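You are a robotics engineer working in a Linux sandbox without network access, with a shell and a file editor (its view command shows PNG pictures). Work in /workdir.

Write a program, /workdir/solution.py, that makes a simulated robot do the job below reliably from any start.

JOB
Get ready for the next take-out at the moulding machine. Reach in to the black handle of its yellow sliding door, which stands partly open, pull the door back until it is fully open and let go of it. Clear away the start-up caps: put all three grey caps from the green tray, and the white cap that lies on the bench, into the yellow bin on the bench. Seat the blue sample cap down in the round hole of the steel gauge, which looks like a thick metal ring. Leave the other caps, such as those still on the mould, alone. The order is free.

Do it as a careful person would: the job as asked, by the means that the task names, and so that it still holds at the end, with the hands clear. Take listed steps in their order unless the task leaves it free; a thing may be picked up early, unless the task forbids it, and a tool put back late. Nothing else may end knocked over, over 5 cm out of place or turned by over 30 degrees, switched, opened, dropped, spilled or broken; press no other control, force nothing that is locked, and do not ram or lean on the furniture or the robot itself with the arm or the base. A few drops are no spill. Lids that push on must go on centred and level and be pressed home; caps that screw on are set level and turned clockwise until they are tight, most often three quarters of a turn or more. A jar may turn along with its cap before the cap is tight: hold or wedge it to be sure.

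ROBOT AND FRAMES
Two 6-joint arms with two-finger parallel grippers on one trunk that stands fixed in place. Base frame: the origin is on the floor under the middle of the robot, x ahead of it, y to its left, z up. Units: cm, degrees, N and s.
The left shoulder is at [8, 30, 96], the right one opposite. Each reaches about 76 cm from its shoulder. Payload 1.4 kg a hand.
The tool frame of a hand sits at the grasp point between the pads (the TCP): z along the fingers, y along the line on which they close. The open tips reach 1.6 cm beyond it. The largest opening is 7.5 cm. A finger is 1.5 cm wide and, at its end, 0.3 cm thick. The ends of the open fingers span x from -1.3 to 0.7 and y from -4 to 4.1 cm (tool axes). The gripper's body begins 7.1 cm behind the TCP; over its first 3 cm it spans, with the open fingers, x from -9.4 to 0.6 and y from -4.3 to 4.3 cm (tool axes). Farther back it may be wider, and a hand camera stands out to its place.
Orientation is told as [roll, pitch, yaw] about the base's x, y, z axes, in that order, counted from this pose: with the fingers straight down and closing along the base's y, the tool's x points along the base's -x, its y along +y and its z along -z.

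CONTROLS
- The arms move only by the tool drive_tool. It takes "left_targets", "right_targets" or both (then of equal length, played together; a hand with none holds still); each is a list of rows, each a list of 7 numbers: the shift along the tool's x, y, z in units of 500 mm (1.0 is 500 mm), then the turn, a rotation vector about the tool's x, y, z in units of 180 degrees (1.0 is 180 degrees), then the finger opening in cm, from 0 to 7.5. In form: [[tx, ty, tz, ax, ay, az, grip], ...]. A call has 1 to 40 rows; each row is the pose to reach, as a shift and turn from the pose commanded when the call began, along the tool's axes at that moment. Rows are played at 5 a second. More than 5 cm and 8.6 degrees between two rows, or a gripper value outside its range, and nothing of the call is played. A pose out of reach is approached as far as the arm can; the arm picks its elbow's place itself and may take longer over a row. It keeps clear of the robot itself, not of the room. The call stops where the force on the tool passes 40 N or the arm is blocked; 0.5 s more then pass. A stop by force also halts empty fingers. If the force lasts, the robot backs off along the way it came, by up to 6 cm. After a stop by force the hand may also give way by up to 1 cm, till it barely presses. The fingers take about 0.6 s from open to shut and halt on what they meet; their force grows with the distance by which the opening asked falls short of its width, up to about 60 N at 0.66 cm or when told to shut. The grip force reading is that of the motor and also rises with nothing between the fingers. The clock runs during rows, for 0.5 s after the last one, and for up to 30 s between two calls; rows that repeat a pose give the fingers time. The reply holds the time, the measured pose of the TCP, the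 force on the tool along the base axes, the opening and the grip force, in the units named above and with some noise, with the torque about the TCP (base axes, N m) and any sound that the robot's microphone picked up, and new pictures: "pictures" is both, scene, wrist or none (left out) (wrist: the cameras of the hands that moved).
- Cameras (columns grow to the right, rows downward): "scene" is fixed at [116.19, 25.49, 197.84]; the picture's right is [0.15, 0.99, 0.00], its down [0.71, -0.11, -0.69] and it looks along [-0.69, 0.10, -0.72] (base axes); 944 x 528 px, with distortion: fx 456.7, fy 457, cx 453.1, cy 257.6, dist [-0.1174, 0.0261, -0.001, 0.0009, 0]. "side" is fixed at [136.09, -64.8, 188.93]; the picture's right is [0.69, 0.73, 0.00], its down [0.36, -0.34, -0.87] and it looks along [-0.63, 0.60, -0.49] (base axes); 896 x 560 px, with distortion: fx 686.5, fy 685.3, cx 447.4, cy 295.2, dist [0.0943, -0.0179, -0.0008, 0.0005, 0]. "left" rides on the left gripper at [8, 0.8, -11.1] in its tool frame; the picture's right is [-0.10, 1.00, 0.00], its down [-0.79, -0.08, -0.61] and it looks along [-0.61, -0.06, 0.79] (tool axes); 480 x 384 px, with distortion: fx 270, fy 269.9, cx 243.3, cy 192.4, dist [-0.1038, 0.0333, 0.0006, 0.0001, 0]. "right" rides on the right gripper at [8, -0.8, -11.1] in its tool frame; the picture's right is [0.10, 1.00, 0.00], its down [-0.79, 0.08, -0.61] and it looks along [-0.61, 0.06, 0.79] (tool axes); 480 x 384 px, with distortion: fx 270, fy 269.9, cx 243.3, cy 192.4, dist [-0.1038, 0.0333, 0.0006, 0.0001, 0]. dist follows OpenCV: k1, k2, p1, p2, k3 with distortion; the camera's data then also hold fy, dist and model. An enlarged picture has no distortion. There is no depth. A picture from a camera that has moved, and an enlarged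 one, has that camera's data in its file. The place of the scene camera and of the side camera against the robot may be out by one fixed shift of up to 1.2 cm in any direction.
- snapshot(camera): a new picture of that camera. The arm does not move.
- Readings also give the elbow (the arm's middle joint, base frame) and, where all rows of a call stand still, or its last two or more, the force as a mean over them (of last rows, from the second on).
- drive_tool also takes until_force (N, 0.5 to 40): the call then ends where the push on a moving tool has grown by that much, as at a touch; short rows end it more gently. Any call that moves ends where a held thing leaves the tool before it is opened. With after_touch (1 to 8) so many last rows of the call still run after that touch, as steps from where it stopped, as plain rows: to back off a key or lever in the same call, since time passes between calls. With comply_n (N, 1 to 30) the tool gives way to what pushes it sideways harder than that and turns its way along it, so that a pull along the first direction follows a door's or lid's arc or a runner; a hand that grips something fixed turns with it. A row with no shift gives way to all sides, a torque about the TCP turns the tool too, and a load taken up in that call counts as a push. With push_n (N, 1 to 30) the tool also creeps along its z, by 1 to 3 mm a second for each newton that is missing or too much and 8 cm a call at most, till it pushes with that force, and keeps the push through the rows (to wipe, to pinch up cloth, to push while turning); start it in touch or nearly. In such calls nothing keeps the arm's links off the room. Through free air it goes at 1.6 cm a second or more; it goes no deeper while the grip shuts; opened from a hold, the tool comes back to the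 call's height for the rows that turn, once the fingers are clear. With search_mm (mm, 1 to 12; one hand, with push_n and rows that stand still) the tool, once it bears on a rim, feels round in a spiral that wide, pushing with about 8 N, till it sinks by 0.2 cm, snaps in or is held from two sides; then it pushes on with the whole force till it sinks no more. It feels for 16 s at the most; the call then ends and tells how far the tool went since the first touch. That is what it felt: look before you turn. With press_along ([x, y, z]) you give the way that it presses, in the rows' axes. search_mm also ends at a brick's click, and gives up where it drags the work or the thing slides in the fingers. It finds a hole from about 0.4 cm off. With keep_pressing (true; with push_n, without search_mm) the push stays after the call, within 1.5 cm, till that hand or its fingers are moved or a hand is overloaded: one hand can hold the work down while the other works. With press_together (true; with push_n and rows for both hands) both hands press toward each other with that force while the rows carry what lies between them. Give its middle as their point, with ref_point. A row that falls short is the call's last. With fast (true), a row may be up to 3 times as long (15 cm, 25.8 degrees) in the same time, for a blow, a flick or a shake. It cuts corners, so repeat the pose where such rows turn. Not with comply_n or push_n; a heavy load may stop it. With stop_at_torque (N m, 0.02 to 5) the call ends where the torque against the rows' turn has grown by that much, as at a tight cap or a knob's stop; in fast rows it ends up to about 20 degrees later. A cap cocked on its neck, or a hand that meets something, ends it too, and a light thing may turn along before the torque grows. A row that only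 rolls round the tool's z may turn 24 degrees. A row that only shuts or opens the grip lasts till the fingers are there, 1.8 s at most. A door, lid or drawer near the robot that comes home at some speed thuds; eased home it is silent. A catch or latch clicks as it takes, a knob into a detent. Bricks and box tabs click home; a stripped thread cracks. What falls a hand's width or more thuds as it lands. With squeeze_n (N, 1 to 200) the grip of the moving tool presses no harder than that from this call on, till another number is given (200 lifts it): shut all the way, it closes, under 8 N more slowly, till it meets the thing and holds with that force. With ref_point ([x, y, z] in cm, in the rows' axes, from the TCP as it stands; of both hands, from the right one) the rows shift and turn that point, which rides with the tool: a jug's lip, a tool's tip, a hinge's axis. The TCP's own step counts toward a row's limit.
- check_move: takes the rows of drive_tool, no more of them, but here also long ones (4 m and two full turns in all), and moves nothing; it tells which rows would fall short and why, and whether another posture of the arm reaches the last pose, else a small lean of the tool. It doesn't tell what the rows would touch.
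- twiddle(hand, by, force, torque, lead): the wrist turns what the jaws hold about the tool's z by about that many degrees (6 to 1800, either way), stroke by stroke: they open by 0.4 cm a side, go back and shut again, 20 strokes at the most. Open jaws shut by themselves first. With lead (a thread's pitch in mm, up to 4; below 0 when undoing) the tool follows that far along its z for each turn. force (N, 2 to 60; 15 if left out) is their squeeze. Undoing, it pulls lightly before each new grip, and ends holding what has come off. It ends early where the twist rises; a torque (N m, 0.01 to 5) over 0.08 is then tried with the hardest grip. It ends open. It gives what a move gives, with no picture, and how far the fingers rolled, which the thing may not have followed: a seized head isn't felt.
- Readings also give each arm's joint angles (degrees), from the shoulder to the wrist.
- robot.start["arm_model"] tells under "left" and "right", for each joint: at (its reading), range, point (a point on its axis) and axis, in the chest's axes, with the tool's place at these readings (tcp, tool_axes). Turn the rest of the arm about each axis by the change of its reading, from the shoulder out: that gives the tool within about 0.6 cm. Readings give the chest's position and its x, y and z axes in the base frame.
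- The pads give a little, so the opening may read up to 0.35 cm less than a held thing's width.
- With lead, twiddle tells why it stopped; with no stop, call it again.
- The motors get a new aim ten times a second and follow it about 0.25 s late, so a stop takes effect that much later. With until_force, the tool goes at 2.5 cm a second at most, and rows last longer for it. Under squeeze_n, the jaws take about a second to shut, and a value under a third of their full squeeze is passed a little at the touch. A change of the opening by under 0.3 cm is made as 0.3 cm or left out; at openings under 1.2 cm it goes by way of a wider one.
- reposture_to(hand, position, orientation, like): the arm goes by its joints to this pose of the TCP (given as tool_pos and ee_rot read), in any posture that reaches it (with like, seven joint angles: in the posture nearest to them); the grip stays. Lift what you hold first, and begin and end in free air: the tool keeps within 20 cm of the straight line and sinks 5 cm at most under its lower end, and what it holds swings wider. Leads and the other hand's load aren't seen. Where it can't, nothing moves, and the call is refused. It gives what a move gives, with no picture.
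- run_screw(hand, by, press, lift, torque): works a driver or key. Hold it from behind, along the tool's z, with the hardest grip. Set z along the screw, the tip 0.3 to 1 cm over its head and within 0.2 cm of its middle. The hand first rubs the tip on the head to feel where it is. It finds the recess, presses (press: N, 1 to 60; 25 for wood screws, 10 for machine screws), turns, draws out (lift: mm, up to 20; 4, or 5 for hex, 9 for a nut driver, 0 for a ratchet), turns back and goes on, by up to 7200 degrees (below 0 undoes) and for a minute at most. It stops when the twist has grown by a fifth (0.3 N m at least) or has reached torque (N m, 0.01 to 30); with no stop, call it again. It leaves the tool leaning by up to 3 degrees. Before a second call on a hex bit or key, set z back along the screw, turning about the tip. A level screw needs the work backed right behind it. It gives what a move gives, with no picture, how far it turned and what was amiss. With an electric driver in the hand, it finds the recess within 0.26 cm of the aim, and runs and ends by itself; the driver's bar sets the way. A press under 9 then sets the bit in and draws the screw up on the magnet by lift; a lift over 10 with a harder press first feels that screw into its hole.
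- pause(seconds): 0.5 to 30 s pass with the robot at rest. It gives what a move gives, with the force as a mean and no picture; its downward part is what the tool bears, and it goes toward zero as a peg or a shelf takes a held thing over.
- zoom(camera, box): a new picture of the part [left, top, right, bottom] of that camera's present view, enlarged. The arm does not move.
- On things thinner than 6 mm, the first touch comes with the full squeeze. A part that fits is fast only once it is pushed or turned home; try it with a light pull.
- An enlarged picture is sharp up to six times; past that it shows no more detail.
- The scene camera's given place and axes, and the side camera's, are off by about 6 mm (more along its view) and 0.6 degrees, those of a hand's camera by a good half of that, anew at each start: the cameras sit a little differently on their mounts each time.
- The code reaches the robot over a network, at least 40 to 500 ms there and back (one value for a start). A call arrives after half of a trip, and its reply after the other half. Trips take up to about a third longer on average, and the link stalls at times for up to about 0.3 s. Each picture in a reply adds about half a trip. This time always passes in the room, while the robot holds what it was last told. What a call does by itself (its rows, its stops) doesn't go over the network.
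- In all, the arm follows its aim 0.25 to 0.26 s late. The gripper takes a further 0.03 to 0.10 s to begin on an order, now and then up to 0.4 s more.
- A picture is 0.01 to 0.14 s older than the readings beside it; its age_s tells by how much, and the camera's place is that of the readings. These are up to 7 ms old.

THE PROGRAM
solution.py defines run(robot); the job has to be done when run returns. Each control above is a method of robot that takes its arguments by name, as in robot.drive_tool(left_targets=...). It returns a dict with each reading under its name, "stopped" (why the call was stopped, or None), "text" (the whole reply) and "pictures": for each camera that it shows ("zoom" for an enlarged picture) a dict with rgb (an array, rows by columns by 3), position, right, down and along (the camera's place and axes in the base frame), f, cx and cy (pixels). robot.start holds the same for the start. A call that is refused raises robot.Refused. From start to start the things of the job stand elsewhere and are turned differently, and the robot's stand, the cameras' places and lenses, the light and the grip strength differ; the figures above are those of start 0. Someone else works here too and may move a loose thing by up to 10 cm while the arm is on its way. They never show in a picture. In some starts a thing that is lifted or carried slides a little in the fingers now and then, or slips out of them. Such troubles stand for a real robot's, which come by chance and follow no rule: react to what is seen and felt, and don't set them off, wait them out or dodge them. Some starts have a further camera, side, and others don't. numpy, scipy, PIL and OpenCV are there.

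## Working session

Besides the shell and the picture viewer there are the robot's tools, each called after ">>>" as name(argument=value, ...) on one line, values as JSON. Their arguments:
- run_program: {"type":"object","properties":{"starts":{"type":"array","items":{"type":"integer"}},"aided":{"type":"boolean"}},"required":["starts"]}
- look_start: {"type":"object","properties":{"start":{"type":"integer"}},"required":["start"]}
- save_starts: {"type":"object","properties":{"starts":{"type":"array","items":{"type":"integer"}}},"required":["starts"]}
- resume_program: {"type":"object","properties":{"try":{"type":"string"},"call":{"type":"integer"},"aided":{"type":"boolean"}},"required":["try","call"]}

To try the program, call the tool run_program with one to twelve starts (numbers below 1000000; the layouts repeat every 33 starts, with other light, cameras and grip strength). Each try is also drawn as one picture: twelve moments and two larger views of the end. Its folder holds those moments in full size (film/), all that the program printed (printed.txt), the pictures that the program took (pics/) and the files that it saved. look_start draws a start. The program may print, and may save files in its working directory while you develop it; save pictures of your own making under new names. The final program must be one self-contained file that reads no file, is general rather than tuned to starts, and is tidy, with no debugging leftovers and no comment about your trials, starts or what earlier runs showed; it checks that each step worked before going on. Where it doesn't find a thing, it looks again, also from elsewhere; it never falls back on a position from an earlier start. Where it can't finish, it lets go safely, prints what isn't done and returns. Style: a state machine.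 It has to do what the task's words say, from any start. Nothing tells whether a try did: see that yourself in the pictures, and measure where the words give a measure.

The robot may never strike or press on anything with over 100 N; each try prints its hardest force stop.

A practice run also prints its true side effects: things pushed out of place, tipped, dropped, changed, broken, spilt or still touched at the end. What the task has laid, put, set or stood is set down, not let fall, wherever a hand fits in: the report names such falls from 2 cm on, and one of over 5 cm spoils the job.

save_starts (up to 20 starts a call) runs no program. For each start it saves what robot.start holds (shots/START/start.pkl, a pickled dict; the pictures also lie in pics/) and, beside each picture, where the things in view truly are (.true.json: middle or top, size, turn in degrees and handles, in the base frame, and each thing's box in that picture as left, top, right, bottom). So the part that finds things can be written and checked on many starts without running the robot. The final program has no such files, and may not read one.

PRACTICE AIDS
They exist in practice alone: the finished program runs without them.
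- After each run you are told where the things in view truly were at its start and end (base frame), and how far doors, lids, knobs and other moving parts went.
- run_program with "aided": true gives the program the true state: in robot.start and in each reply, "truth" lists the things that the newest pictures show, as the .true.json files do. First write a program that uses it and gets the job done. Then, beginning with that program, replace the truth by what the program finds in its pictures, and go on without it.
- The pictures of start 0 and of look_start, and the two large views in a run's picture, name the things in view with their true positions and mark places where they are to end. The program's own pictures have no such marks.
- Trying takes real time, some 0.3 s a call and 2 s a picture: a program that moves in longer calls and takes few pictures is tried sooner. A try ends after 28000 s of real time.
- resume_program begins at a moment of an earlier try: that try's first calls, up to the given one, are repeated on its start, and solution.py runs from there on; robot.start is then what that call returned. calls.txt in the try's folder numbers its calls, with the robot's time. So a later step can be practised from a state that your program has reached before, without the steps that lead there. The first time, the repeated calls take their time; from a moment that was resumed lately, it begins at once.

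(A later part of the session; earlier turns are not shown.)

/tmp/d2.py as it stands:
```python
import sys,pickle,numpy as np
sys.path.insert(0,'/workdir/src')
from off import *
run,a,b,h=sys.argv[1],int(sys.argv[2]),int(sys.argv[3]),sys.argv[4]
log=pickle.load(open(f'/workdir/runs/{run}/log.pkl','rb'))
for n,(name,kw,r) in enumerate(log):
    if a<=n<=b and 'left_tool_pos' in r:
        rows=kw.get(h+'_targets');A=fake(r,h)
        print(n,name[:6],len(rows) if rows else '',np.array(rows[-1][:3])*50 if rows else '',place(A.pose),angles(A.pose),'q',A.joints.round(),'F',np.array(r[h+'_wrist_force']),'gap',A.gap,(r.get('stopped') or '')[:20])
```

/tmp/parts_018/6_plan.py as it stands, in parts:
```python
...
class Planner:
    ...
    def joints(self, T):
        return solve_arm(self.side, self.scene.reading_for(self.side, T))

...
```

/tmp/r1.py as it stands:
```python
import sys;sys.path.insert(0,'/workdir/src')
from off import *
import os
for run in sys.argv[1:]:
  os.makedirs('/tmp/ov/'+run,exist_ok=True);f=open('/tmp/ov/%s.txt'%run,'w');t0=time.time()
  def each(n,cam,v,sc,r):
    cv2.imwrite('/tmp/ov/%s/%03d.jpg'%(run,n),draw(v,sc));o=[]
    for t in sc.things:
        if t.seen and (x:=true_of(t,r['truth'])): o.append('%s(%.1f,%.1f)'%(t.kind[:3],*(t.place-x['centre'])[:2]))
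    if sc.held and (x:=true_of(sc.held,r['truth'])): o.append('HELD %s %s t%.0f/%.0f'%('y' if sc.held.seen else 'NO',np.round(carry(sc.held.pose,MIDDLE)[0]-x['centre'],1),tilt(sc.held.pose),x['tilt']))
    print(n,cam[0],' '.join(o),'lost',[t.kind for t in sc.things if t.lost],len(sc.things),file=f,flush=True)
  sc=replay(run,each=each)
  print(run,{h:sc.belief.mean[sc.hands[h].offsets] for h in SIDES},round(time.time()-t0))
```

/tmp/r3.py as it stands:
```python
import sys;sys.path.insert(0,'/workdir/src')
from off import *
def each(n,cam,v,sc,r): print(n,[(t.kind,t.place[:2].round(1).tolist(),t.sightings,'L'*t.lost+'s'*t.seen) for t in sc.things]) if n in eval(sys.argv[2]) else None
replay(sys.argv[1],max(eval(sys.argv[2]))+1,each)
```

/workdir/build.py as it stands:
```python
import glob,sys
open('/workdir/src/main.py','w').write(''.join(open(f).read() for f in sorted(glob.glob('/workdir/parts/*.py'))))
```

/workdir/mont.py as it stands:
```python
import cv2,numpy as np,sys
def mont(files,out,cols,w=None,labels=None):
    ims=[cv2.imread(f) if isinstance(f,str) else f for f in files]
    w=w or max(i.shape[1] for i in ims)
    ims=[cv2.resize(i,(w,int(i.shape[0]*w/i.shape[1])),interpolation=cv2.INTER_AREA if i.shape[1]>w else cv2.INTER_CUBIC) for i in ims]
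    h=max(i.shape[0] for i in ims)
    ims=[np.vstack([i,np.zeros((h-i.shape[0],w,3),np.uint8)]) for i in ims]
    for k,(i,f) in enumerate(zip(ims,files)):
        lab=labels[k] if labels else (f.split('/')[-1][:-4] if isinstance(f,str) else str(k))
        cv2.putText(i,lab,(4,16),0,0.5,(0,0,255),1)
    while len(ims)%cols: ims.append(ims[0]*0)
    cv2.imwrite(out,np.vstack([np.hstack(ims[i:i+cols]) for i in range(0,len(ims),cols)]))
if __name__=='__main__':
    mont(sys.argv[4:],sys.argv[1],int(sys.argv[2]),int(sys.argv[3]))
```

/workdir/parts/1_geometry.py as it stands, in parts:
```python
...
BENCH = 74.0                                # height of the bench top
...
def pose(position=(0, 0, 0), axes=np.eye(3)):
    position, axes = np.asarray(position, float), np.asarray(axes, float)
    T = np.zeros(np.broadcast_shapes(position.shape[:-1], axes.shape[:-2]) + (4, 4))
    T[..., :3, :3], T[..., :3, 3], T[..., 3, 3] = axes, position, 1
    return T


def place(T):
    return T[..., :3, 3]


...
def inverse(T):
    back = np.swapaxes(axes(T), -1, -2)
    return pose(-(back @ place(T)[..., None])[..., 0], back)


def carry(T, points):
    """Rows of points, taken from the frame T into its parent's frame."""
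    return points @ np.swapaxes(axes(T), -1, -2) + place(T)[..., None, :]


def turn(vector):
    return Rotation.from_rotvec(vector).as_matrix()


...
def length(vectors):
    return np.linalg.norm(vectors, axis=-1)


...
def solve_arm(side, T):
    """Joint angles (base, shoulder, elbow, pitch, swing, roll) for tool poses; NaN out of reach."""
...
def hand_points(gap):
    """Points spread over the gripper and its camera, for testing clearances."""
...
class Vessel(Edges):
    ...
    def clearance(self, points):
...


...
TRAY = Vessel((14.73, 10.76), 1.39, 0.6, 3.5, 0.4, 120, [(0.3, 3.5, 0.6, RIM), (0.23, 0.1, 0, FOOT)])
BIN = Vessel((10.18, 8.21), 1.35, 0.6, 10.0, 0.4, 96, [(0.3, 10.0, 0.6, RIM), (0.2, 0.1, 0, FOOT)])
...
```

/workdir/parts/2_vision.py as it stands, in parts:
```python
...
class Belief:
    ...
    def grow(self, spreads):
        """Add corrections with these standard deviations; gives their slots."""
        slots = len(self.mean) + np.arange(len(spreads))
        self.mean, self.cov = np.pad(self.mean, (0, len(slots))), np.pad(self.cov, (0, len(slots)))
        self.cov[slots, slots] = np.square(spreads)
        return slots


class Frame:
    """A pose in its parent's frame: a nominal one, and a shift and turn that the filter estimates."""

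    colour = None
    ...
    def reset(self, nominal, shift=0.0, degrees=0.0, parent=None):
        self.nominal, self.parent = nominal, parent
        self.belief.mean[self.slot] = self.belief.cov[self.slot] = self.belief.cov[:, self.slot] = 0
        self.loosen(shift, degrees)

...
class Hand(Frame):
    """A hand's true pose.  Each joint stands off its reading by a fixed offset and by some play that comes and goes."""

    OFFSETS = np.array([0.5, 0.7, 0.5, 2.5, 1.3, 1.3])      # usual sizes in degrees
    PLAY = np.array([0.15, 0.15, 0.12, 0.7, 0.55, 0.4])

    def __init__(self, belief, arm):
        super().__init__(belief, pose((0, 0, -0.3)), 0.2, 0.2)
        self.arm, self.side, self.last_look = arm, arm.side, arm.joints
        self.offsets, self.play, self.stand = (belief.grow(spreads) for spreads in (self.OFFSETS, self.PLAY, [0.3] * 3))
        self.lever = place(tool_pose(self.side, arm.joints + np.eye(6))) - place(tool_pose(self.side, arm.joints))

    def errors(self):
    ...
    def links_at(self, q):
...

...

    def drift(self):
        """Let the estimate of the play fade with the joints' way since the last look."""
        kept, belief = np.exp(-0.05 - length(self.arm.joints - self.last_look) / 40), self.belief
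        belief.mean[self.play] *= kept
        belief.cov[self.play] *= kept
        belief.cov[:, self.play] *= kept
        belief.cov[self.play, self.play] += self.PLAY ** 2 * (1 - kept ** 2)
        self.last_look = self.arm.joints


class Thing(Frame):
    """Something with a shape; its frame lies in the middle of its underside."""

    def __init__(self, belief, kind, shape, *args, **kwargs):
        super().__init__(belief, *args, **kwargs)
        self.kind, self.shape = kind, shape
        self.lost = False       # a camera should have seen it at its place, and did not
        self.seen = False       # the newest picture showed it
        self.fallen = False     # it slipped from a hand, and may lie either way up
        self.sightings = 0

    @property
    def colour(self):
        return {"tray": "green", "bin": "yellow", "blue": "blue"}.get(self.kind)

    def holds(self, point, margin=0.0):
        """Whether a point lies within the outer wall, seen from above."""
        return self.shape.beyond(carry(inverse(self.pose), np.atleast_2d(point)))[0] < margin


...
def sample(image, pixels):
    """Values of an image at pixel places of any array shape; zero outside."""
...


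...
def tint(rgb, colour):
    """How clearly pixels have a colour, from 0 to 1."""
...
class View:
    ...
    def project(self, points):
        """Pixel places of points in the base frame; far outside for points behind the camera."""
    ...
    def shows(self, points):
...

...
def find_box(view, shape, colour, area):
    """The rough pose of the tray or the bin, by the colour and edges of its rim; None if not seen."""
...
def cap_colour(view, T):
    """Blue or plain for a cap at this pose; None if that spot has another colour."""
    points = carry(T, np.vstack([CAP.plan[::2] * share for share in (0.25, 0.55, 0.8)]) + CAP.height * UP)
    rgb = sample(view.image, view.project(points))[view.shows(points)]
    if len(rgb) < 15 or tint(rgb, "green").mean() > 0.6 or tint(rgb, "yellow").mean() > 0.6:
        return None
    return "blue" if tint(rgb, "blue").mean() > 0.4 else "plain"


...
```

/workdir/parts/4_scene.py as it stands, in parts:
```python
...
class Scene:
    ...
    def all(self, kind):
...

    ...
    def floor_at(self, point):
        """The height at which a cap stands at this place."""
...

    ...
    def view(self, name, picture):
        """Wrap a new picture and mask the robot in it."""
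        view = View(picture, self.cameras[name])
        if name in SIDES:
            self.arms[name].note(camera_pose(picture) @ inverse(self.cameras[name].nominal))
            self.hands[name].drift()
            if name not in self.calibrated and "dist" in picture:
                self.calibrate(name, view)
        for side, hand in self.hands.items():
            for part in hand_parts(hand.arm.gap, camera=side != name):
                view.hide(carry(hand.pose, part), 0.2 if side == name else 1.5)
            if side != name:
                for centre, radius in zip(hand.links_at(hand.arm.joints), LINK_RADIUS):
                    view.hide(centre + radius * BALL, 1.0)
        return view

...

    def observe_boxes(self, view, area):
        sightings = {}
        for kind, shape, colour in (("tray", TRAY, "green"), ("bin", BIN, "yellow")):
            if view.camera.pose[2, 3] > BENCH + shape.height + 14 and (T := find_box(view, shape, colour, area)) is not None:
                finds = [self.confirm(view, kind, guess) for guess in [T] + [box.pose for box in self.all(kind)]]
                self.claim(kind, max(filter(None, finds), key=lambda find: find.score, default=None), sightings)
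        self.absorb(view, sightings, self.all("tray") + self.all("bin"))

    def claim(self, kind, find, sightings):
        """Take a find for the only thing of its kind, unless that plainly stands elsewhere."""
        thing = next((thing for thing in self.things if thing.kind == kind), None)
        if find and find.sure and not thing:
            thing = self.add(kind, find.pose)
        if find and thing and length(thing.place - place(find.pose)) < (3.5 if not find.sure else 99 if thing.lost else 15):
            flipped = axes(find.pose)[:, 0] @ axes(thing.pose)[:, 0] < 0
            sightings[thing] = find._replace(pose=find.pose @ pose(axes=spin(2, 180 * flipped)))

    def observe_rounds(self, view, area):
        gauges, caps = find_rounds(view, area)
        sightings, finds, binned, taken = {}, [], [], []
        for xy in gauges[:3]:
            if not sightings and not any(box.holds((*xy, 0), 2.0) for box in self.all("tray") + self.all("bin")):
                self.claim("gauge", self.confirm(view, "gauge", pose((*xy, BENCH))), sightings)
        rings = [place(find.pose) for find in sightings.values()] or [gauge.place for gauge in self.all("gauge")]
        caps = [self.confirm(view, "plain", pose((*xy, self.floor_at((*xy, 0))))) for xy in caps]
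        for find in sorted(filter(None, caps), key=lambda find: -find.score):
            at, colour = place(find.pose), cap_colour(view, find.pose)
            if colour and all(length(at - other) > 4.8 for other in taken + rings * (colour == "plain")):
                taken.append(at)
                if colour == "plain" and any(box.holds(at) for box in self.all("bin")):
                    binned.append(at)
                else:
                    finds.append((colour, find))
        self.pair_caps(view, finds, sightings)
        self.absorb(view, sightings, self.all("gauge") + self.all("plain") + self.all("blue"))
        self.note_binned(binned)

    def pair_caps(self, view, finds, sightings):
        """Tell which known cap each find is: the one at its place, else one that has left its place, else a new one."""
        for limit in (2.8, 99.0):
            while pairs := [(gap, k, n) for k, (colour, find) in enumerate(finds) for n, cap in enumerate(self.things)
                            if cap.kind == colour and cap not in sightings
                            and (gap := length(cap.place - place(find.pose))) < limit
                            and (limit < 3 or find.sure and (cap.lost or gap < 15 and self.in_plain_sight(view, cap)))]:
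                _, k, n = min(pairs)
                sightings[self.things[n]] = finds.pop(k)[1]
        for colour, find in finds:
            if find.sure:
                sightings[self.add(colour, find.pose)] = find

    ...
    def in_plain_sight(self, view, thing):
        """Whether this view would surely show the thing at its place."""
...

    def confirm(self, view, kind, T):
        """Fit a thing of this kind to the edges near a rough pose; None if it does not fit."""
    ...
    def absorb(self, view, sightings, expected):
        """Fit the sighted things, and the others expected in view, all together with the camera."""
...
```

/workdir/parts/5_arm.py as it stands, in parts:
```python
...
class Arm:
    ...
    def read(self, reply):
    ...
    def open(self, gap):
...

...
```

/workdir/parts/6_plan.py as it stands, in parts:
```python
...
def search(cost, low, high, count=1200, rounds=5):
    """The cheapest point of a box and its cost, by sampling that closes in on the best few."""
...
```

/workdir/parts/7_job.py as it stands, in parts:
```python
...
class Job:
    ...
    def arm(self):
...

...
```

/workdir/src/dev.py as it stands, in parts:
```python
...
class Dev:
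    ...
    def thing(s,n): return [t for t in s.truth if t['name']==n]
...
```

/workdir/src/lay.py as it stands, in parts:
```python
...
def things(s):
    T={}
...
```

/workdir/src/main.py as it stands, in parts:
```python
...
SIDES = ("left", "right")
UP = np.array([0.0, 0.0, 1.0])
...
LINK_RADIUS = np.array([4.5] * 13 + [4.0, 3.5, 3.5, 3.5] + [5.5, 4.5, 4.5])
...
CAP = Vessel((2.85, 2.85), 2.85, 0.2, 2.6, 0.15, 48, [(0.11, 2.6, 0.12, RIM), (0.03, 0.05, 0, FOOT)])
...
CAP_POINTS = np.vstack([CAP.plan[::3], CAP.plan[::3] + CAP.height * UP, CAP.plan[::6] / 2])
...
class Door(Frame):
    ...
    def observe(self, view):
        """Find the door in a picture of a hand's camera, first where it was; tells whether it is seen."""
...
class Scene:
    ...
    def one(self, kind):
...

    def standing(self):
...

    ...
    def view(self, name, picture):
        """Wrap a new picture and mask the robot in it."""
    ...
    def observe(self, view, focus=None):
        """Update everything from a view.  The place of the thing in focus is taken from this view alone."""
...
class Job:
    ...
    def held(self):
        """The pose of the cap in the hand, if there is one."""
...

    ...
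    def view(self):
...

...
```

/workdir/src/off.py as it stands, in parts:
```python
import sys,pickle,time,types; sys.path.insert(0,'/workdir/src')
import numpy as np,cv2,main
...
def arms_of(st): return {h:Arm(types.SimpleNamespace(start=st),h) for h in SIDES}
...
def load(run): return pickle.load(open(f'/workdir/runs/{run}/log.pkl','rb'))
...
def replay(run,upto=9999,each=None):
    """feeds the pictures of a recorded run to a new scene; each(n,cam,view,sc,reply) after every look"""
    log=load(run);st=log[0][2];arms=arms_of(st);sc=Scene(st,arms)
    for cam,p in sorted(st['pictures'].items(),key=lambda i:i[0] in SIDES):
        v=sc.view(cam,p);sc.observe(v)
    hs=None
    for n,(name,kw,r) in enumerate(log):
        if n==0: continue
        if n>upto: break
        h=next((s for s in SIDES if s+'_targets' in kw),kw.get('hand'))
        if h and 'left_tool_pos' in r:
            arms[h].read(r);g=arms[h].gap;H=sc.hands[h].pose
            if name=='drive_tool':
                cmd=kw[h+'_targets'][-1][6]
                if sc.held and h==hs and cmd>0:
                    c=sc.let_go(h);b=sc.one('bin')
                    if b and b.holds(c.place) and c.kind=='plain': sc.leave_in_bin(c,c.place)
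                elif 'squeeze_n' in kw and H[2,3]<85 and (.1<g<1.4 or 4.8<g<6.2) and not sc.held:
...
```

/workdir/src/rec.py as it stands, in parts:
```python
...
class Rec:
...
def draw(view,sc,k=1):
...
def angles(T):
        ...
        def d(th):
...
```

```bash
cd /workdir && sed -i "s/'L'\*t.lost+'s'\*t.seen/'L'*int(t.lost)+'s'*int(t.seen)/" /tmp/r3.py; python3 /tmp/r3.py 017_start1 "[7,92,119,123]"
```

```text
7 [('tray', [57.3, 20.0], 4, 's'), ('bin', [61.3, -8.4], 5, 's'), ('blue', [50.3, 35.3], 4, 's'), ('plain', [53.8, 25.9], 4, 's'), ('plain', [47.6, 19.1], 4, 's'), ('plain', [39.0, -11.7], 3, ''), ('plain', [47.3, 25.6], 4, 's'), ('gauge', [59.3, 38.9], 3, 's'), ('plain', [50.3, 35.3], 1, 's')]
92 [('tray', [57.3, 20.0], 20, 's'), ('bin', [61.2, -8.4], 18, ''), ('blue', [50.3, 35.4], 19, 's'), ('plain', [38.9, -11.7], 4, ''), ('gauge', [59.4, 38.9], 17, 's'), ('plain', [50.3, 35.4], 16, 's'), ('binned', [65.0, -3.6], 5, ''), ('binned', [58.8, -14.3], 7, ''), ('binned', [62.0, -8.8], 9, '')]
119 [('tray', [57.3, 20.1], 28, 's'), ('bin', [61.2, -8.3], 18, ''), ('blue', [50.3, 35.4], 19, ''), ('plain', [38.9, -11.6], 4, ''), ('gauge', [59.4, 39.0], 25, 's'), ('binned', [65.0, -3.5], 5, ''), ('binned', [58.8, -14.2], 7, ''), ('binned', [62.0, -8.8], 9, '')]
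123 [('tray', [57.3, 20.1], 29, 's'), ('bin', [61.2, -8.3], 18, ''), ('blue', [50.3, 35.4], 19, ''), ('plain', [38.9, -11.6], 4, ''), ('gauge', [59.4, 39.0], 25, ''), ('binned', [65.0, -3.5], 5, ''), ('binned', [58.8, -14.2], 7, ''), ('binned', [62.0, -8.7], 9, ''), ('plain', [59.6, 39.3], 16, 'L'), ('blue', [60.7, 39.3], 1, 's')]
```

```bash
cd /workdir && cat > /tmp/r4.py <<'E'
import sys;sys.path.insert(0,'/workdir/src')
from off import *
sc,cam,p,r=replay(sys.argv[1],int(sys.argv[2]));C=main.cap_colour
def cc(view,T):
    r=C(view,T);points = carry(T, np.vstack([CAP.plan[::2] * share for share in (0.25, 0.55, 0.8)]) + CAP.height * UP)
    rgb = sample(view.image, view.project(points))[view.shows(points)]
    print('   ',place(T),r,len(rgb),rgb.mean(0) if len(rgb) else '',tint(rgb,'blue').mean() if len(rgb) else '');return r
main.cap_colour=cc
v=sc.view(cam,p);sc.observe(v);cv2.imwrite('/tmp/a.png',draw(v,sc,2))
E
python3 /tmp/r4.py 017_start1 7
```

```text
    [ 47.53  19.03  74.38] plain 71 [ 161.87  167.64  174.61] 0.0
    [ 53.77  25.85  74.46] plain 72 [ 104.24  107.72  110.8 ] 0.0
    [ 50.33  35.38  73.9 ] plain 72 [ 165.36  177.07  201.98] 0.3358495
    [ 58.31  38.09  74.95] plain 72 [ 152.8   156.19  163.78] 0.0
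    [ 46.62  20.36  74.4 ] plain 59 [ 169.72  179.76  185.56] 0.0
    [ 54.37  25.75  74.4 ] plain 72 [ 103.85  109.99  111.44] 0.0
    [ 57.44  37.8   73.96] plain 72 [ 209.52  213.57  222.72] 0.0
    [ 46.68  19.24  74.4 ] plain 61 [ 171.88  178.44  184.88] 0.0
    [ 57.67  37.2   74.5 ] plain 72 [ 195.59  199.64  209.28] 0.0
    [ 47.36  25.54  74.46] plain 61 [ 102.05  105.35  109.16] 0.0
    [ 46.75  25.6   74.41] plain 53 [ 105.24  108.66  112.79] 0.0
    [ 52.92  26.11  74.41] plain 72 [ 100.05  107.87  108.14] 0.0
    [ 46.73  24.9   74.4 ] plain 55 [ 101.8   105.44  107.72] 0.0
    [ 49.07  33.75  73.99] plain 72 [ 173.57  180.13  192.35] 0.10281706
    [ 47.37  26.79  74.4 ] plain 59 [  97.49  105.07  107.1 ] 0.0
```

```bash
cd /workdir && cat > /tmp/ed.py <<'E'
import re
def sub(f,a,b,n=1):
    s=open(f).read();assert s.count(a)>=1,(f,a);assert n==0 or s.count(a)==n,(f,a,s.count(a));open(f,'w').write(s.replace(a,b))
def cut(f,a,b,new):
    s=open(f).read();i=s.index(a);j=s.index(b,i) if b else len(s);open(f,'w').write(s[:i]+new+s[j:])
G,V,D,S,A,P,J=['/workdir/parts/'+n for n in '1_geometry.py 2_vision.py 3_door.py 4_scene.py 5_arm.py 6_plan.py 7_job.py'.split()]
E
python3 - <<'E'
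import sys;sys.path.insert(0,'/tmp')
from ed import *
cut(V,'    def drift(self):','class Thing','''    def forget_play(self):
        self.belief.forget(self.play)
        self.belief.cov[self.play, self.play] = self.PLAY ** 2


''')
sub(V,'''        self.belief.mean[self.slot] = self.belief.cov[self.slot] = self.belief.cov[:, self.slot] = 0
''','''        self.belief.forget(self.slot)
''')
sub(V,'''        return slots

''','''        return slots

    def forget(self, slots):
        self.mean[slots] = self.cov[slots] = self.cov[:, slots] = 0

''')
sub(V,'[0.15, 0.15, 0.12, 0.7, 0.55, 0.4]','[0.15, 0.15, 0.12, 1.1, 0.6, 0.45]')
sub(V,'self.arm, self.side, self.last_look = arm, arm.side, arm.joints','self.arm, self.side = arm, arm.side')
sub(S,'.drift()','.forget_play()')
sub(V,'for share in (0.25, 0.55, 0.8)]','for share in (0.35, 0.65, 0.85)]')
sub(V,'tint(rgb, "blue").mean() > 0.4','tint(rgb, "blue").mean() > 0.25')
cut(S,'    def observe_boxes','    def claim','''    def observe_boxes(self, view, area):
        sightings = {}
        for kind, shape in (("tray", TRAY), ("bin", BIN)):
            if view.camera.pose[2, 3] > BENCH + shape.height + 14 and (T := find_box(view, shape, COLOURS[kind], area)) is not None:
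                self.claim(view, kind, [T], sightings)
        self.absorb(view, sightings, self.all("tray") + self.all("bin"))

''')
cut(S,'    def claim','        thing = next(','''    def claim(self, view, kind, guesses, sightings):
        """Take the best find at rough poses for the only thing of its kind, unless that plainly stands elsewhere."""
        finds = [self.confirm(view, kind, T) for T in guesses + [thing.pose for thing in self.all(kind)]]
        find = max(filter(None, finds), key=lambda find: find.score, default=None)
''')
cut(S,'        for xy in gauges[:3]:','        for find in sorted(','''        gauges = [xy for xy in gauges if not any(box.holds((*xy, 0), 2.0) for box in self.all("tray") + self.all("bin"))]
        self.claim(view, "gauge", [pose((*xy, BENCH)) for xy in gauges[:3]], sightings)
        rings = [place(find.pose) for find in sightings.values()] or [gauge.place for gauge in self.all("gauge")]
        caps = [pose((*xy, self.floor_at((*xy, 0)))) for xy in caps] + [cap.pose for cap in self.all("plain") + self.all("blue")]
        caps = [self.confirm(view, "plain", T) for T in caps]
''')
cut(S,'        for limit in (2.8, 99.0):','        for colour, find in finds:','''        def at_its_place(cap, colour, find):
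            return length(cap.place - place(find.pose)) < 2.8

        def has_left(cap, colour, find):
            return cap.kind == colour and find.sure and (
                cap.lost or length(cap.place - place(find.pose)) < 15 and self.in_plain_sight(view, cap))

        for matches in (at_its_place, has_left):
            while pairs := [(length(cap.place - place(find.pose)), k, n)
                            for k, (colour, find) in enumerate(finds) for n, cap in enumerate(self.things)
                            if cap.kind in ("plain", "blue") and cap not in sightings and matches(cap, colour, find)]:
                _, k, n = min(pairs)
                colour, sightings[self.things[n]] = finds.pop(k)
                if colour == "blue":            # glare can hide the blue, but nothing feigns it
                    self.things[n].kind = colour
''')
sub(V,'{"tray": "green", "bin": "yellow", "blue": "blue"}.get(self.kind)','COLOURS.get(self.kind)')
sub(V,'class Thing(Frame):','COLOURS = {"tray": "green", "bin": "yellow", "blue": "blue"}\n\n\nclass Thing(Frame):')
E
python3 build.py; export OMP_NUM_THREADS=1 OPENBLAS_NUM_THREADS=1; (python3 /tmp/r1.py 017_start1 017_start19 017_start25 & python3 /tmp/r1.py 017_start9 017_start22 017_start28; wait) >/dev/null
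cat > /tmp/r5.py <<'E'
# odd lines of replays
import sys,re,numpy as np
for run in sys.argv[1:]:
    L=open('/tmp/ov/%s.txt'%run).read().splitlines();E=[np.array([[float(a),float(b)] for a,b in re.findall(r'[a-z]{3}\(([-\d.]+),([-\d.]+)\)',l)]).reshape(-1,2) for l in L]
    m=np.median(np.vstack(E),0);print(run,'median',m,len(L));last=''
    for l,e in zip(L,E):
        h=re.search(r'HELD (\w+) \[(.*?)\] t(\d+)/(\d+)',l);lost=l[l.index('lost'):]
        bad=len(e) and np.abs(e-m).max()>.45 or h and (h[1]!='y' or np.abs(np.array(h[2].split(),float)-(*m,0)).max()>.45 or abs(int(h[3])-int(h[4]))>3) or lost[:-2]!=last and last
        last=lost[:-2]
        if bad: print('  ',l[:160])
E
python3 /tmp/r5.py 017_start{1,9,19,22,25,28}
```

```text
017_start1 median [ 0.3 -0.1] 37
   41 l bin(0.3,0.5) lost [] 8
   43 l tra(0.4,-0.1) bin(0.3,0.5) blu(0.5,-0.1) pla(0.4,-0.0) gau(0.4,-0.2) lost [] 8
   51 l bin(0.2,0.4) HELD y [ 0.5  0.1 -0. ] t9/8 lost [] 7
   53 l bin(0.2,0.4) HELD y [ 0.8 -0.2 -0. ] t11/11 lost [] 7
   55 l bin(0.2,0.4) HELD y [ 0.9 -0.3 -0.1] t10/10 lost [] 7
   125 l gau(-1.0,-0.4) blu(-1.0,-0.3) lost [] 8
017_start9 median [-0.1  0.1] 71
   52 r bin(-0.2,0.1) HELD NO [ 0.2  0.5 -0.1] t27/29 lost [] 6
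   54 r bin(-0.2,0.1) HELD y [ 0.4  0.3 -0.3] t20/30 lost [] 6
   145 l tra(-0.0,0.1) gau(-0.7,0.5) HELD y [-0.2  0.4 -0. ] t11/11 lost [] 7
017_start19 median [0.4 0. ] 44
   7 l tra(0.8,0.2) gau(0.5,0.1) pla(1.1,0.3) pla(0.3,0.2) pla(0.3,0.2) pla(0.4,0.1) lost [] 9
   9 l tra(0.7,0.2) bin(-0.1,0.2) pla(0.9,0.4) pla(0.7,0.1) pla(0.8,0.1) pla(0.9,0.1) lost [] 9
   15 l bin(-0.2,0.2) HELD y [ 0.1  0.1 -0.1] t11/11 lost [] 8
   17 l bin(-0.1,0.2) HELD y [-0.   0.1 -0.1] t25/25 lost [] 8
   19 l bin(-0.1,0.1) HELD y [ 0.2 -0.1 -0.1] t25/25 lost [] 8
   23 l bin(-0.1,0.1) lost [] 9
   25 l tra(0.5,0.1) bin(-0.1,0.2) gau(0.3,-0.0) blu(0.4,-0.0) pla(0.6,0.0) pla(0.5,-0.1) lost [] 9
   27 l tra(0.5,0.0) bin(-0.1,0.2) gau(0.3,-0.1) pla(0.5,-0.0) pla(0.4,-0.1) lost [] 9
   32 l bin(-0.1,0.1) HELD y [ 0.1  0.1 -0.1] t11/11 lost [] 8
   34 l bin(-0.1,0.1) HELD y [ 0.2  0.1  0. ] t25/26 lost [] 8
   41 l tra(0.5,-0.1) bin(-0.1,0.1) gau(0.4,-0.2) blu(0.6,-0.2) pla(0.7,0.1) pla(0.6,-0.0) lost [] 9
   43 l tra(0.5,-0.1) bin(-0.1,0.1) gau(0.4,-0.2) pla(0.6,-0.1) lost [] 9
   48 l bin(-0.1,0.1) HELD y [ 0.1  0.  -0.1] t12/12 lost [] 8
   50 l bin(-0.1,0.1) HELD y [ 0. -0. -0.] t29/29 lost [] 8
   56 l bin(-0.1,0.1) HELD y [ 0.1 -0.1 -0. ] t12/12 lost [] 8
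   186 s tra(0.5,0.1) bin(0.0,0.3) blu(0.4,0.0) lost ['plain'] 9
017_start22 median [0.3 0.1] 44
017_start25 median [-0.1 -0.1] 36
   19 r tra(-0.2,-0.1) bin(-0.2,0.0) HELD y [ 0.3  0.2 -0.6] t21/11 lost [] 7
   21 r bin(-0.2,0.0) HELD y [ 0.4  0.2 -0.4] t2/8 lost [] 7
   51 r tra(-0.2,-0.1) bin(-0.1,0.0) HELD y [ 0.5  0.2 -0.2] t5/3 lost [] 7
   53 r bin(-0.1,0.0) HELD y [ 0.1  0.4 -0.3] t60/61 lost [] 7
   55 r bin(-0.1,0.0) HELD y [ 0.5  0.2 -0.1] t13/13 lost [] 7
017_start28 median [ 0.2 -0.1] 54
   224 s bin(-0.0,0.2) blu(0.1,0.0) lost ['plain'] 9
   225 s bin(-0.0,0.2) pla(-38.5,27.8) blu(0.1,0.0) lost [] 9
```

```bash
cd /workdir && grep -h -B3 "SETBACK\| ! " runs/017_start22/trace.txt | sed -E 's/ (tra|bin|gau|blu|pla)\([-0-9.]+,[-0-9.]+\)/ \1/g; s/ +/ /g' | cut -c1-150 | head -40
cat > /tmp/b1.py <<'E'
import sys;sys.path.insert(0,'/workdir/src')
from off import *
run=sys.argv[1];log=load(run)
for n in map(int,sys.argv[2:]):
    sc=replay(run,n)
    if isinstance(sc,tuple): sc=sc[0]
    kw,r=log[n][1:];h=next(s for s in SIDES if s+'_targets' in kw);H=sc.hands[h];T=H.pose;box=sc.one('bin')
    P=hand_points(round(sc.arms[h].gap*2)/2);c=BIN.clearance(carry(inverse(box.pose)@T,P));i=np.argsort(c)[:3]
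    B=H.links_at(sc.arms[h].joints);lc=BIN.clearance(carry(inverse(box.pose),B))-LINK_RADIUS
    print(n,h,'q',sc.arms[h].joints.round(0),'at',place(T),angles(T),'F',sc.arms[h].force,'\n  hand',c[i],P[i].tolist(),'z',carry(T,P)[:,2].min().round(2),'links',lc.min().round(2),lc.argmin())
    if sc.held: C=carry(sc.held.pose,CAP_POINTS);print('  cap',BIN.clearance(carry(inverse(box.pose),C)).min().round(2),'z',C[:,2].min().round(2),[t.shape.clearance(carry(inverse(t.pose),C)).min().round(1) for t in sc.all('binned')])
E
```

```text
 61 181 deliver left
 63 185 look bin*(75.8,6.3)err(0.02,0.16) | lost [] inbin 2 held True [ 0.43 -2.7 1.38] tilt 1
 65 190 look bin*(76.0,5.9)err(0.18,-0.24) | lost [] inbin 2 held True [ 0.42 -2.69 1.38] tilt 28
 66 194 SETBACK the hand does not get down into the bin [74.46 5.59 82.24] gap 0.32
--
 68 199 deliver left
 70 202 look bin*(75.8,6.2)err(0.05,0.12) | lost [] inbin 2 held True [ 0.45 -2.68 1.34] tilt 3
 72 207 look bin*(76.0,5.9)err(0.19,-0.25) | lost [] inbin 2 held True [ 0.43 -2.67 1.36] tilt 29
 73 211 SETBACK the hand does not get down into the bin [74.43 5.64 82.24] gap 0.32
--
 75 216 deliver left
 77 219 look bin*(75.7,5.9)err(-0.05,-0.18) | lost [] inbin 2 held True [ 0.46 -2.67 1.34] tilt 2
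 79 224 look bin*(76.0,5.9)err(0.22,-0.22) | lost [] inbin 2 held True [ 0.44 -2.67 1.35] tilt 28
 80 228 SETBACK the hand does not get down into the bin [74.5 5.86 82.27] gap 0.32
--
 82 233 deliver left
 84 236 look bin*(75.8,6.0)err(-0.04,-0.09) | lost [] inbin 2 held True [ 0.46 -2.66 1.33] tilt 2
 86 240 look bin*(76.1,6.1)err(0.31,-0.02) | lost [] inbin 2 held True [ 0.43 -2.67 1.35] tilt 29
 87 245 SETBACK the hand does not get down into the bin [74.54 6.01 82.23] gap 0.32
--
 89 250 deliver left
 91 253 look bin*(75.8,6.0)err(-0.03,-0.12) | lost [] inbin 2 held True [ 0.46 -2.67 1.34] tilt 3
 93 257 look bin*(76.0,5.8)err(0.22,-0.26) | lost [] inbin 2 held True [ 0.42 -2.67 1.37] tilt 29
 94 262 SETBACK the hand does not get down into the bin [74.43 5.73 82.26] gap 0.32
--
 96 267 deliver left
 98 270 look bin*(75.8,6.0)err(-0.02,-0.11) | lost [] inbin 2 held True [ 0.45 -2.67 1.35] tilt 2
100 275 look bin*(76.1,6.1)err(0.31,-0.02) | lost [] inbin 2 held True [ 0.42 -2.7 1.45] tilt 29
101 279 SETBACK the hand does not get down into the bin [74.55 5.52 82.23] gap 0.32
--
103 284 deliver left
105 287 look bin*(75.8,5.9)err(-0.03,-0.17) | lost [] inbin 2 held True [ 0.43 -2.69 1.37] tilt 5
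107 292 look bin*(76.1,6.1)err(0.31,-0.00) | lost [] inbin 2 held True [ 0.4 -2.69 1.4 ] tilt 30
108 296 SETBACK the hand does not get down into the bin [74.53 5.94 82.22] gap 0.32
```

```bash
cd /workdir && export OMP_NUM_THREADS=1 OPENBLAS_NUM_THREADS=1; (python3 /tmp/b1.py 017_start22 66 73 | sed 's/^/22: /') & (python3 /tmp/b1.py 017_start1 18 19 | sed 's/^/1: /';  python3 /tmp/b1.py 017_start9 73 74| sed 's/^/9: /'); wait; grep -h "SETBACK\| ! " runs/017_start{19,9,1}/trace.txt | cut -c1-150 | grep -v "no grasp" | head -40; python3 /tmp/d2.py 017_start22 63 67 left
```

```text
1: 18 left q [-32.  79.  24.  28.  -2.  -3.] at [63.9  -6.1  80.52] [-31, 44, -3] F [-9.9  6.3  3.1] 
1:   hand [ 1.43  1.53  1.58] [[0.7, 4.6, -5.6], [0.7, 4.6, -7.0], [-0.8538461538461539, 4.6, -5.6]] z 78.86 links 4.89 16
1:   cap 0.78 z 76.82 []
1: 19 left q [-32.  81.  25.  29.  -2.  -3.] at [62.8  -5.34 77.91] [-30, 40, -3] F [-8.9  5.5 -0.4] 
1:   hand [ 1.2   1.22  1.22] [[-2.796153846153846, 4.6, -6.084615384615384], [-2.796153846153846, 4.6, -5.6], [0.3, 4.6, -8.3]] z 76.21 links 2.66 16
1:   cap 0.68 z 74.28 []
22: 66 left q [-21.  81.  30.   5.   3.   6.] at [ 74.54   5.97  82.24] [-21, 64, 7] F [-4.5  1.   2.4] 
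22:   hand [ 1.09  1.27  1.29] [[0.7, -4.6, -7.0], [0.3115384615384615, -4.6, -5.6], [0.7, -4.6, -5.6]] z 77.29 links 3.19 16
22:   cap 1.23 z 78.52 [np.float64(2.0), np.float64(3.4), np.float64(1.5)]
22: 73 left q [-21.  80.  32.   4.   3.   6.] at [ 74.46   6.05  82.26] [-21, 64, 7] F [-0.3  1.   3.7] 
22:   hand [ 1.15  1.33  1.35] [[0.7, -4.6, -7.0], [0.3115384615384615, -4.6, -5.6], [0.7, -4.6, -5.6]] z 77.33 links 3.19 16
22:   cap 1.27 z 78.53 [np.float64(2.4), np.float64(3.4), np.float64(1.5)]
9: 73 right q [  8.  79.  22.  24.  14. -23.] at [ 74.87 -17.84  83.47] [32, 52, -7] F [-10.   -1.8   5.8] 
9:   hand [ 2.27  2.63  2.9 ] [[0.7, 4.6, -5.6], [0.4114285714285714, 4.337142857142857, -5.6], [0.7, 4.6, -7.0]] z 81.43 links 6.0 16
9:   cap 1.09 z 80.37 [np.float64(3.4), np.float64(4.4)]
9: 74 right q [  8.  82.  24.  25.  15. -22.] at [ 73.25 -18.12  79.05] [33, 47, -5] F [13.   1.5 -1.7] 
9:   hand [ 0.59  0.61  0.66] [[0.3, 4.6, -8.3], [0.3, 1.0, -8.3], [0.3, -0.6000000000000001, -8.3]] z 77.41 links 2.09 16
9:   cap 0.39 z 76.27 [np.float64(-0.5), np.float64(2.1)]
 52   139 SETBACK the hand does not get down into the bin [65.85  1.74 79.61] gap 0.3
 77   206 SETBACK the hand does not get down into the bin [66.07 -4.   81.31] gap 0.35
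112   281 SETBACK the cap is not seated [49.83 51.01 83.84] gap 7.23
 74   188    ! stopped in row 4 (right hand): the force on the tool passed its limit at 40 N (the readings are from after the stop); the commanded pos
 91   231 SETBACK the hand does not get down into the bin [ 77.88 -13.72  81.73] gap 0.35
121   309 SETBACK the cap does not go into the hole [71.99 26.3  78.65] gap 5.64
133   332 SETBACK the cap does not go into the hole [72.88 25.93 78.84] gap 5.64
145   354 SETBACK the cap does not go into the hole [73.2  25.78 78.86] gap 5.64
157   378 SETBACK the cap does not go into the hole [73.77 25.47 78.87] gap 5.64
169   401 SETBACK the cap does not go into the hole [74.44 24.89 78.98] gap 5.64
181   425 SETBACK the cap does not go into the hole [74.98 26.05 79.15] gap 5.64
193   448 SETBACK the cap does not go into the hole [75.26 24.46 79.17] gap 5.64
205   472 SETBACK the cap does not go into the hole [75.73 26.09 79.15] gap 5.64
217   496 SETBACK the cap does not go into the hole [75.76 25.93 79.11] gap 5.64
261   570    ! stopped in row 3 (left hand): the force on the tool passed its limit at 40 N (the readings are from after the stop); the commanded pose
265   576    ! stopped in row 3 (left hand): the force on the tool passed its limit at 40 N (the readings are from after the stop); the commanded pose
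 19    55    ! stopped in row 3 (left hand): the force on the tool passed its limit at 40 N (the readings are from after the stop); the commanded pose
107   240 SETBACK the cap does not go into the hole [60.79 39.73 80.06] gap 5.62
167   341    ! stopped in row 3 (left hand): the force on the tool passed its limit at 41 N (the readings are from after the stop); the commanded pose
171   349    ! stopped in row 3 (left hand): the held thing left the tool; the commanded pose is now the measured one 
171   349 SETBACK the handle has slipped from the fingers [ 17.64  50.15 123.75] gap 0.0
173   352 SETBACK out of reach [ 16.29  51.31 123.66] gap 6.41
175   356 SETBACK out of reach [ 16.16  51.4  123.78] gap 6.46
177   359 SETBACK out of reach [ 16.11  51.41 123.81] gap 6.46
179   362 SETBACK out of reach [ 16.1   51.42 123.81] gap 6.46
181   364 SETBACK out of reach [ 16.1   51.42 123.81] gap 6.46
183   367 SETBACK out of reach [ 16.1   51.42 123.81] gap 6.46
185   370 SETBACK out of reach [ 16.1   51.42 123.82] gap 6.46
187   372 SETBACK out of reach [ 16.1   51.42 123.82] gap 6.46
189   375 SETBACK out of reach [ 16.1   51.42 123.82] gap 6.46
191   377 SETBACK out of reach [ 16.1   51.42 123.82] gap 6.46
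193   380 SETBACK out of reach [ 16.1   51.42 123.82] gap 6.46
195   383 SETBACK out of reach [ 16.1   51.42 123.82] gap 6.46
197   385 SETBACK out of reach [ 16.1   51.42 123.82] gap 6.46
199   388 SETBACK out of reach [ 16.1   51.42 123.82] gap 6.46
201   391 SETBACK out of reach [ 16.1   51.42 123.82] gap 6.46
203   393 SETBACK out of reach [ 16.1   51.42 123.82] gap 6.46
205   396 SETBACK out of reach [ 16.1   51.42 123.82] gap 6.46Traceback (most recent call last):
  File "/tmp/d2.py", line 8, in <module>
    rows=kw.get(h+'_targets');A=fake(r,h)
                                ^^^^
NameError: name 'fake' is not defined
```

```bash
cd /workdir && cat > /tmp/d2.py <<'E'
# run a b hand : commanded and reached poses
import sys;sys.path.insert(0,'/workdir/src')
from off import *
log=load(sys.argv[1]);a,b,h=int(sys.argv[2]),int(sys.argv[3]),sys.argv[4];arm=arms_of(log[0][2])[h];aim=arm.pose
for n,(name,kw,r) in enumerate(log):
    if n==0 or n>b: continue
    rows=kw.get(h+'_targets')
    if rows or kw.get('hand')==h:
        before=arm.pose;arm.read(r)
        aim=aim@pose(np.array(rows[-1][:3])*50,turn(np.array(rows[-1][3:6])*np.pi)) if rows else before
        if n>=a: print(n,len(rows or []),'aim',place(aim),angles(aim),solve_arm(h,aim).round(1),'got',place(arm.pose),arm.joints.round(1),'F',arm.force,'gap',arm.gap,r['text'][:r['text'].find('time')].strip()[:150])
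        if r['stopped']: aim=arm.pose
E
python3 /tmp/d2.py 017_start22 63 74 left;  python3 /tmp/d2.py 017_start19 49 53 left; python3 /tmp/d2.py 017_start19 74 78 left; python3 /tmp/b1.py 017_start19 52 77
```

```text
64 8 aim [ 73.8    6.21  91.45] [-21, 64, 7] [-20.5  70.7  30.6  14.3   3.1   6.7] got [ 73.61   6.35  92.  ] [-20.3  69.7  31.1  15.    3.    6.2] F [-6.1  2.6  0.8] gap 0.32 
66 16 aim [ 73.88   5.77  80.01] [-21, 61, 7] [-20.7  82.4  31.1   4.8   3.1   6.4] got [ 74.48   5.59  82.21] [-20.7  81.1  30.5   4.5   2.9   6.3] F [-4.5  1.   2.4] gap 0.32 
67 6 aim [ 74.48   5.59  82.21] [-21, 64, 7] [-20.7  81.1  30.5   4.5   2.9   6.3] got [ 74.66   5.56  82.28] [-20.7  81.4  30.1   4.    3.    6.3] F [-10.5   4.3   0.7] gap 0.32 
68 10 aim [ 74.86   5.53  90.11] [-20, 69, 7] [-20.7  72.   34.7   4.5   3.1   6.5] got [ 74.71   5.68  88.56] [-20.5  73.1  35.    4.5   2.9   6.4] F [15.6 -5.3 -3. ] gap 0.32 
69 8 aim [ 64.14  10.17  93.29] [-21, 41, 0] [-18.6  57.6  36.5  45.4  -1.6   2.2] got [ 64.16  10.07  92.36] [-18.7  58.3  36.9  44.8  -1.5   2.5] F [ 5.4 -1.5 -0.2] gap 0.32 
71 7 aim [ 73.96   6.14  91.95] [-21, 65, 7] [-20.4  70.9  29.6  14.5   2.8   6.8] got [ 73.85   6.29  92.32] [-20.3  70.1  30.3  14.8   2.6   6.5] F [-7.9  3.7 -0.2] gap 0.32 
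73 16 aim [ 73.88   5.76  80.14] [-21, 61, 7] [-20.6  82.3  30.9   5.2   2.6   6.3] got [ 74.41   5.64  82.26] [-20.6  80.4  31.6   4.1   2.5   6.3] F [-0.3  1.   3.7] gap 0.32 
74 5 aim [ 74.41   5.64  82.26] [-21, 64, 7] [-20.6  80.4  31.6   4.1   2.5   6.3] got [ 74.52   5.64  82.36] [-20.5  80.6  31.2   4.    2.5   6.3] F [ 0.5 -0.1  0.9] gap 0.32 
49 10 aim [ 64.31   2.16  89.23] [-59, 41, 16] [-24.9  64.6  34.1  39.  -11.1  35.7] got [ 64.2    2.09  89.86] [-25.1  64.1  33.7  39.7 -10.7  35.3] F [-3.2  1.2  1. ] gap 0.3 
51 16 aim [ 64.92   2.61  78.03] [-59, 37, 16] [-24.9  74.5  38.6  27.5  -9.1  36.2] got [ 65.1    2.25  79.27] [-25.   73.6  38.   28.   -9.4  35.9] F [ 0.9 -1.1  2.7] gap 0.3 
52 2 aim [ 64.77   2.25  78.26] [-60, 35, 14] [-25.   84.7  15.8  43.1  -9.9  36.1] got [ 65.81   1.72  80.68] [-25.   82.3  17.   40.7  -9.9  36. ] F [-5.6  2.8  3.6] gap 0.3 
53 7 aim [ 65.81   1.72  80.68] [-59, 38, 16] [-25.   82.3  17.   40.7  -9.9  36. ] got [ 64.49   2.33  77.76] [-25.   84.6  16.8  43.   -9.9  36. ] F [-2.7  0.8 -2.1] gap 0.3 
74 13 aim [65.21 -3.39 91.5 ] [11, 45, -28] [-29.9  66.   31.8  32.   13.  -46.8] got [65.25 -3.27 91.96] [-29.8  65.5  31.9  32.1  12.8 -46.7] F [-0.3  0.1  0.7] gap 0.34 
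76 17 aim [64.86 -3.25 79.06] [14, 39, -23] [-29.8  79.6  28.6  28.6  12.1 -47. ] got [65.98 -3.95 81.9 ] [-29.8  78.3  27.1  27.2  12.2 -47. ] F [ 7.8 -5.4  3.1] gap 0.37 
77 4 aim [64.79 -2.96 78.92] [14, 39, -23] [-29.7  79.6  28.6  29.1  12.7 -46.7] got [66.09 -3.86 81.82] [-29.8  78.1  27.9  26.4  12.5 -46.8] F [ 5.9 -3.8  3. ] gap 0.35 
78 9 aim [66.09 -3.86 81.82] [12, 43, -26] [-29.8  78.1  27.9  26.4  12.5 -46.8] got [66.1  -3.93 81.99] [-29.9  78.4  27.   27.   12.7 -46.7] F [ 9.2 -4.8 -0.4] gap 0.3 
52 left q [-25.  82.  17.  41. -10.  36.] at [ 65.7    2.45  79.63] [-61, 36, 13] F [-5.6  2.8  3.6] 
  hand [ 0.86  1.63  1.67] [[7.0, 2.4, -10.3], [5.891304347826087, 0.9608695652173911, -11.2], [4.681818181818182, -1.3, -11.2]] z 77.85 links 5.34 16
  cap 1.17 z 76.7 [np.float64(1.2), np.float64(4.8)]
77 left q [-30.  78.  28.  26.  12. -47.] at [66.42 -2.9  80.53] [13, 40, -24] F [ 5.9 -3.8  3. ] 
  hand [ 0.46  0.61  0.71] [[-0.4, -0.5, 1.6], [-0.03333333333333344, -0.41666666666666663, 1.6], [0.7, -0.5, 1.6]] z 78.79 links 5.43 16
  cap 0.15 z 75.87 [np.float64(4.5), np.float64(1.6), np.float64(-0.1)]
```

```bash
cd /workdir && cat > /tmp/b2.py <<'E'
import sys;sys.path.insert(0,'/workdir/src')
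from off import *
run=sys.argv[1];log=load(run);ims=[]
for n in map(int,sys.argv[2:]):
    sc=replay(run,n)
    kw,r=log[n][1:];h=next(s for s in SIDES if s+'_targets' in kw);H=sc.hands[h];T=H.pose
    im=np.full((800,1400,3),255,np.uint8)
    def dots(P,c,rad=1):
        for x,y,z in P:
            if abs(y)<6: cv2.circle(im,(int(350+x*22),int(700+z*22)),rad,c,-1)
            if -3<x<13: cv2.circle(im,(int(1050+y*22),int(700+z*22)),rad,c,-1)
    dots(hand_points(round(sc.arms[h].gap*2)/2),(0,0,0),2)
    for t in sc.standing():
        Q=np.vstack([t.shape.plan+z*UP for z in np.linspace(0,t.shape.height,6)]);dots(carry(inverse(T)@t.pose,Q),{'bin':(0,170,220),'tray':(0,160,0)}.get(t.kind,(255,0,0)),2)
        dots(carry(inverse(T)@t.pose,t.shape.plan+t.shape.height*UP),(0,0,255),2)
    if sc.held: dots(carry(sc.held.own,CAP_POINTS),(200,0,200),2)
    P=carry(T,hand_points(.5));print(n,[(t.kind,t.shape.clearance(carry(inverse(t.pose),P)).min().round(1)) for t in sc.standing()], [(t.kind,(t.shape.clearance(carry(inverse(t.pose),H.links_at(sc.arms[h].joints)))-LINK_RADIUS).min().round(1)) for t in sc.standing()])
    cv2.imwrite('/tmp/b_%s_%d.png'%(run,n),im)
E
export OMP_NUM_THREADS=1 OPENBLAS_NUM_THREADS=1; python3 /tmp/b2.py 017_start22 66 & python3 /tmp/b2.py 017_start19 52; wait; python3 mont.py /tmp/a.png 1 1000 /tmp/b_017_start22_66.png /tmp/b_017_start19_52.png; ls runs/017_start22/ runs/017_start22/film
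```

```text
66 [('tray', np.float64(6.9)), ('bin', np.float64(1.1)), ('gauge', np.float64(31.9)), ('blue', np.float64(45.6)), ('binned', np.float64(4.0)), ('binned', np.float64(4.4)), ('binned', np.float64(3.9))] [('tray', np.float64(15.4)), ('bin', np.float64(3.2)), ('gauge', np.float64(35.9)), ('blue', np.float64(42.3)), ('binned', np.float64(12.5)), ('binned', np.float64(12.4)), ('binned', np.float64(11.1))]
52 [('tray', np.float64(7.3)), ('bin', np.float64(0.9)), ('gauge', np.float64(31.7)), ('blue', np.float64(41.5)), ('plain', np.float64(13.1)), ('plain', np.float64(38.6)), ('binned', np.float64(4.0)), ('binned', np.float64(4.2))] [('tray', np.float64(17.0)), ('bin', np.float64(5.3)), ('gauge', np.float64(34.6)), ('blue', np.float64(32.2)), ('plain', np.float64(19.9)), ('plain', np.float64(41.9)), ('binned', np.float64(10.8)), ('binned', np.float64(10.2))]
runs/017_start22/:
calls.txt
film
film.png
log.pkl
ov
pics
printed.txt
solution.py
trace.txt

runs/017_start22/film:
00_0s.png
01_26s.png
02_55s.png
03_79s.png
04_102s.png
05_141s.png
06_176s.png
07_219s.png
08_262s.png
09_314s.png
10_391s.png
11_451s.png
```

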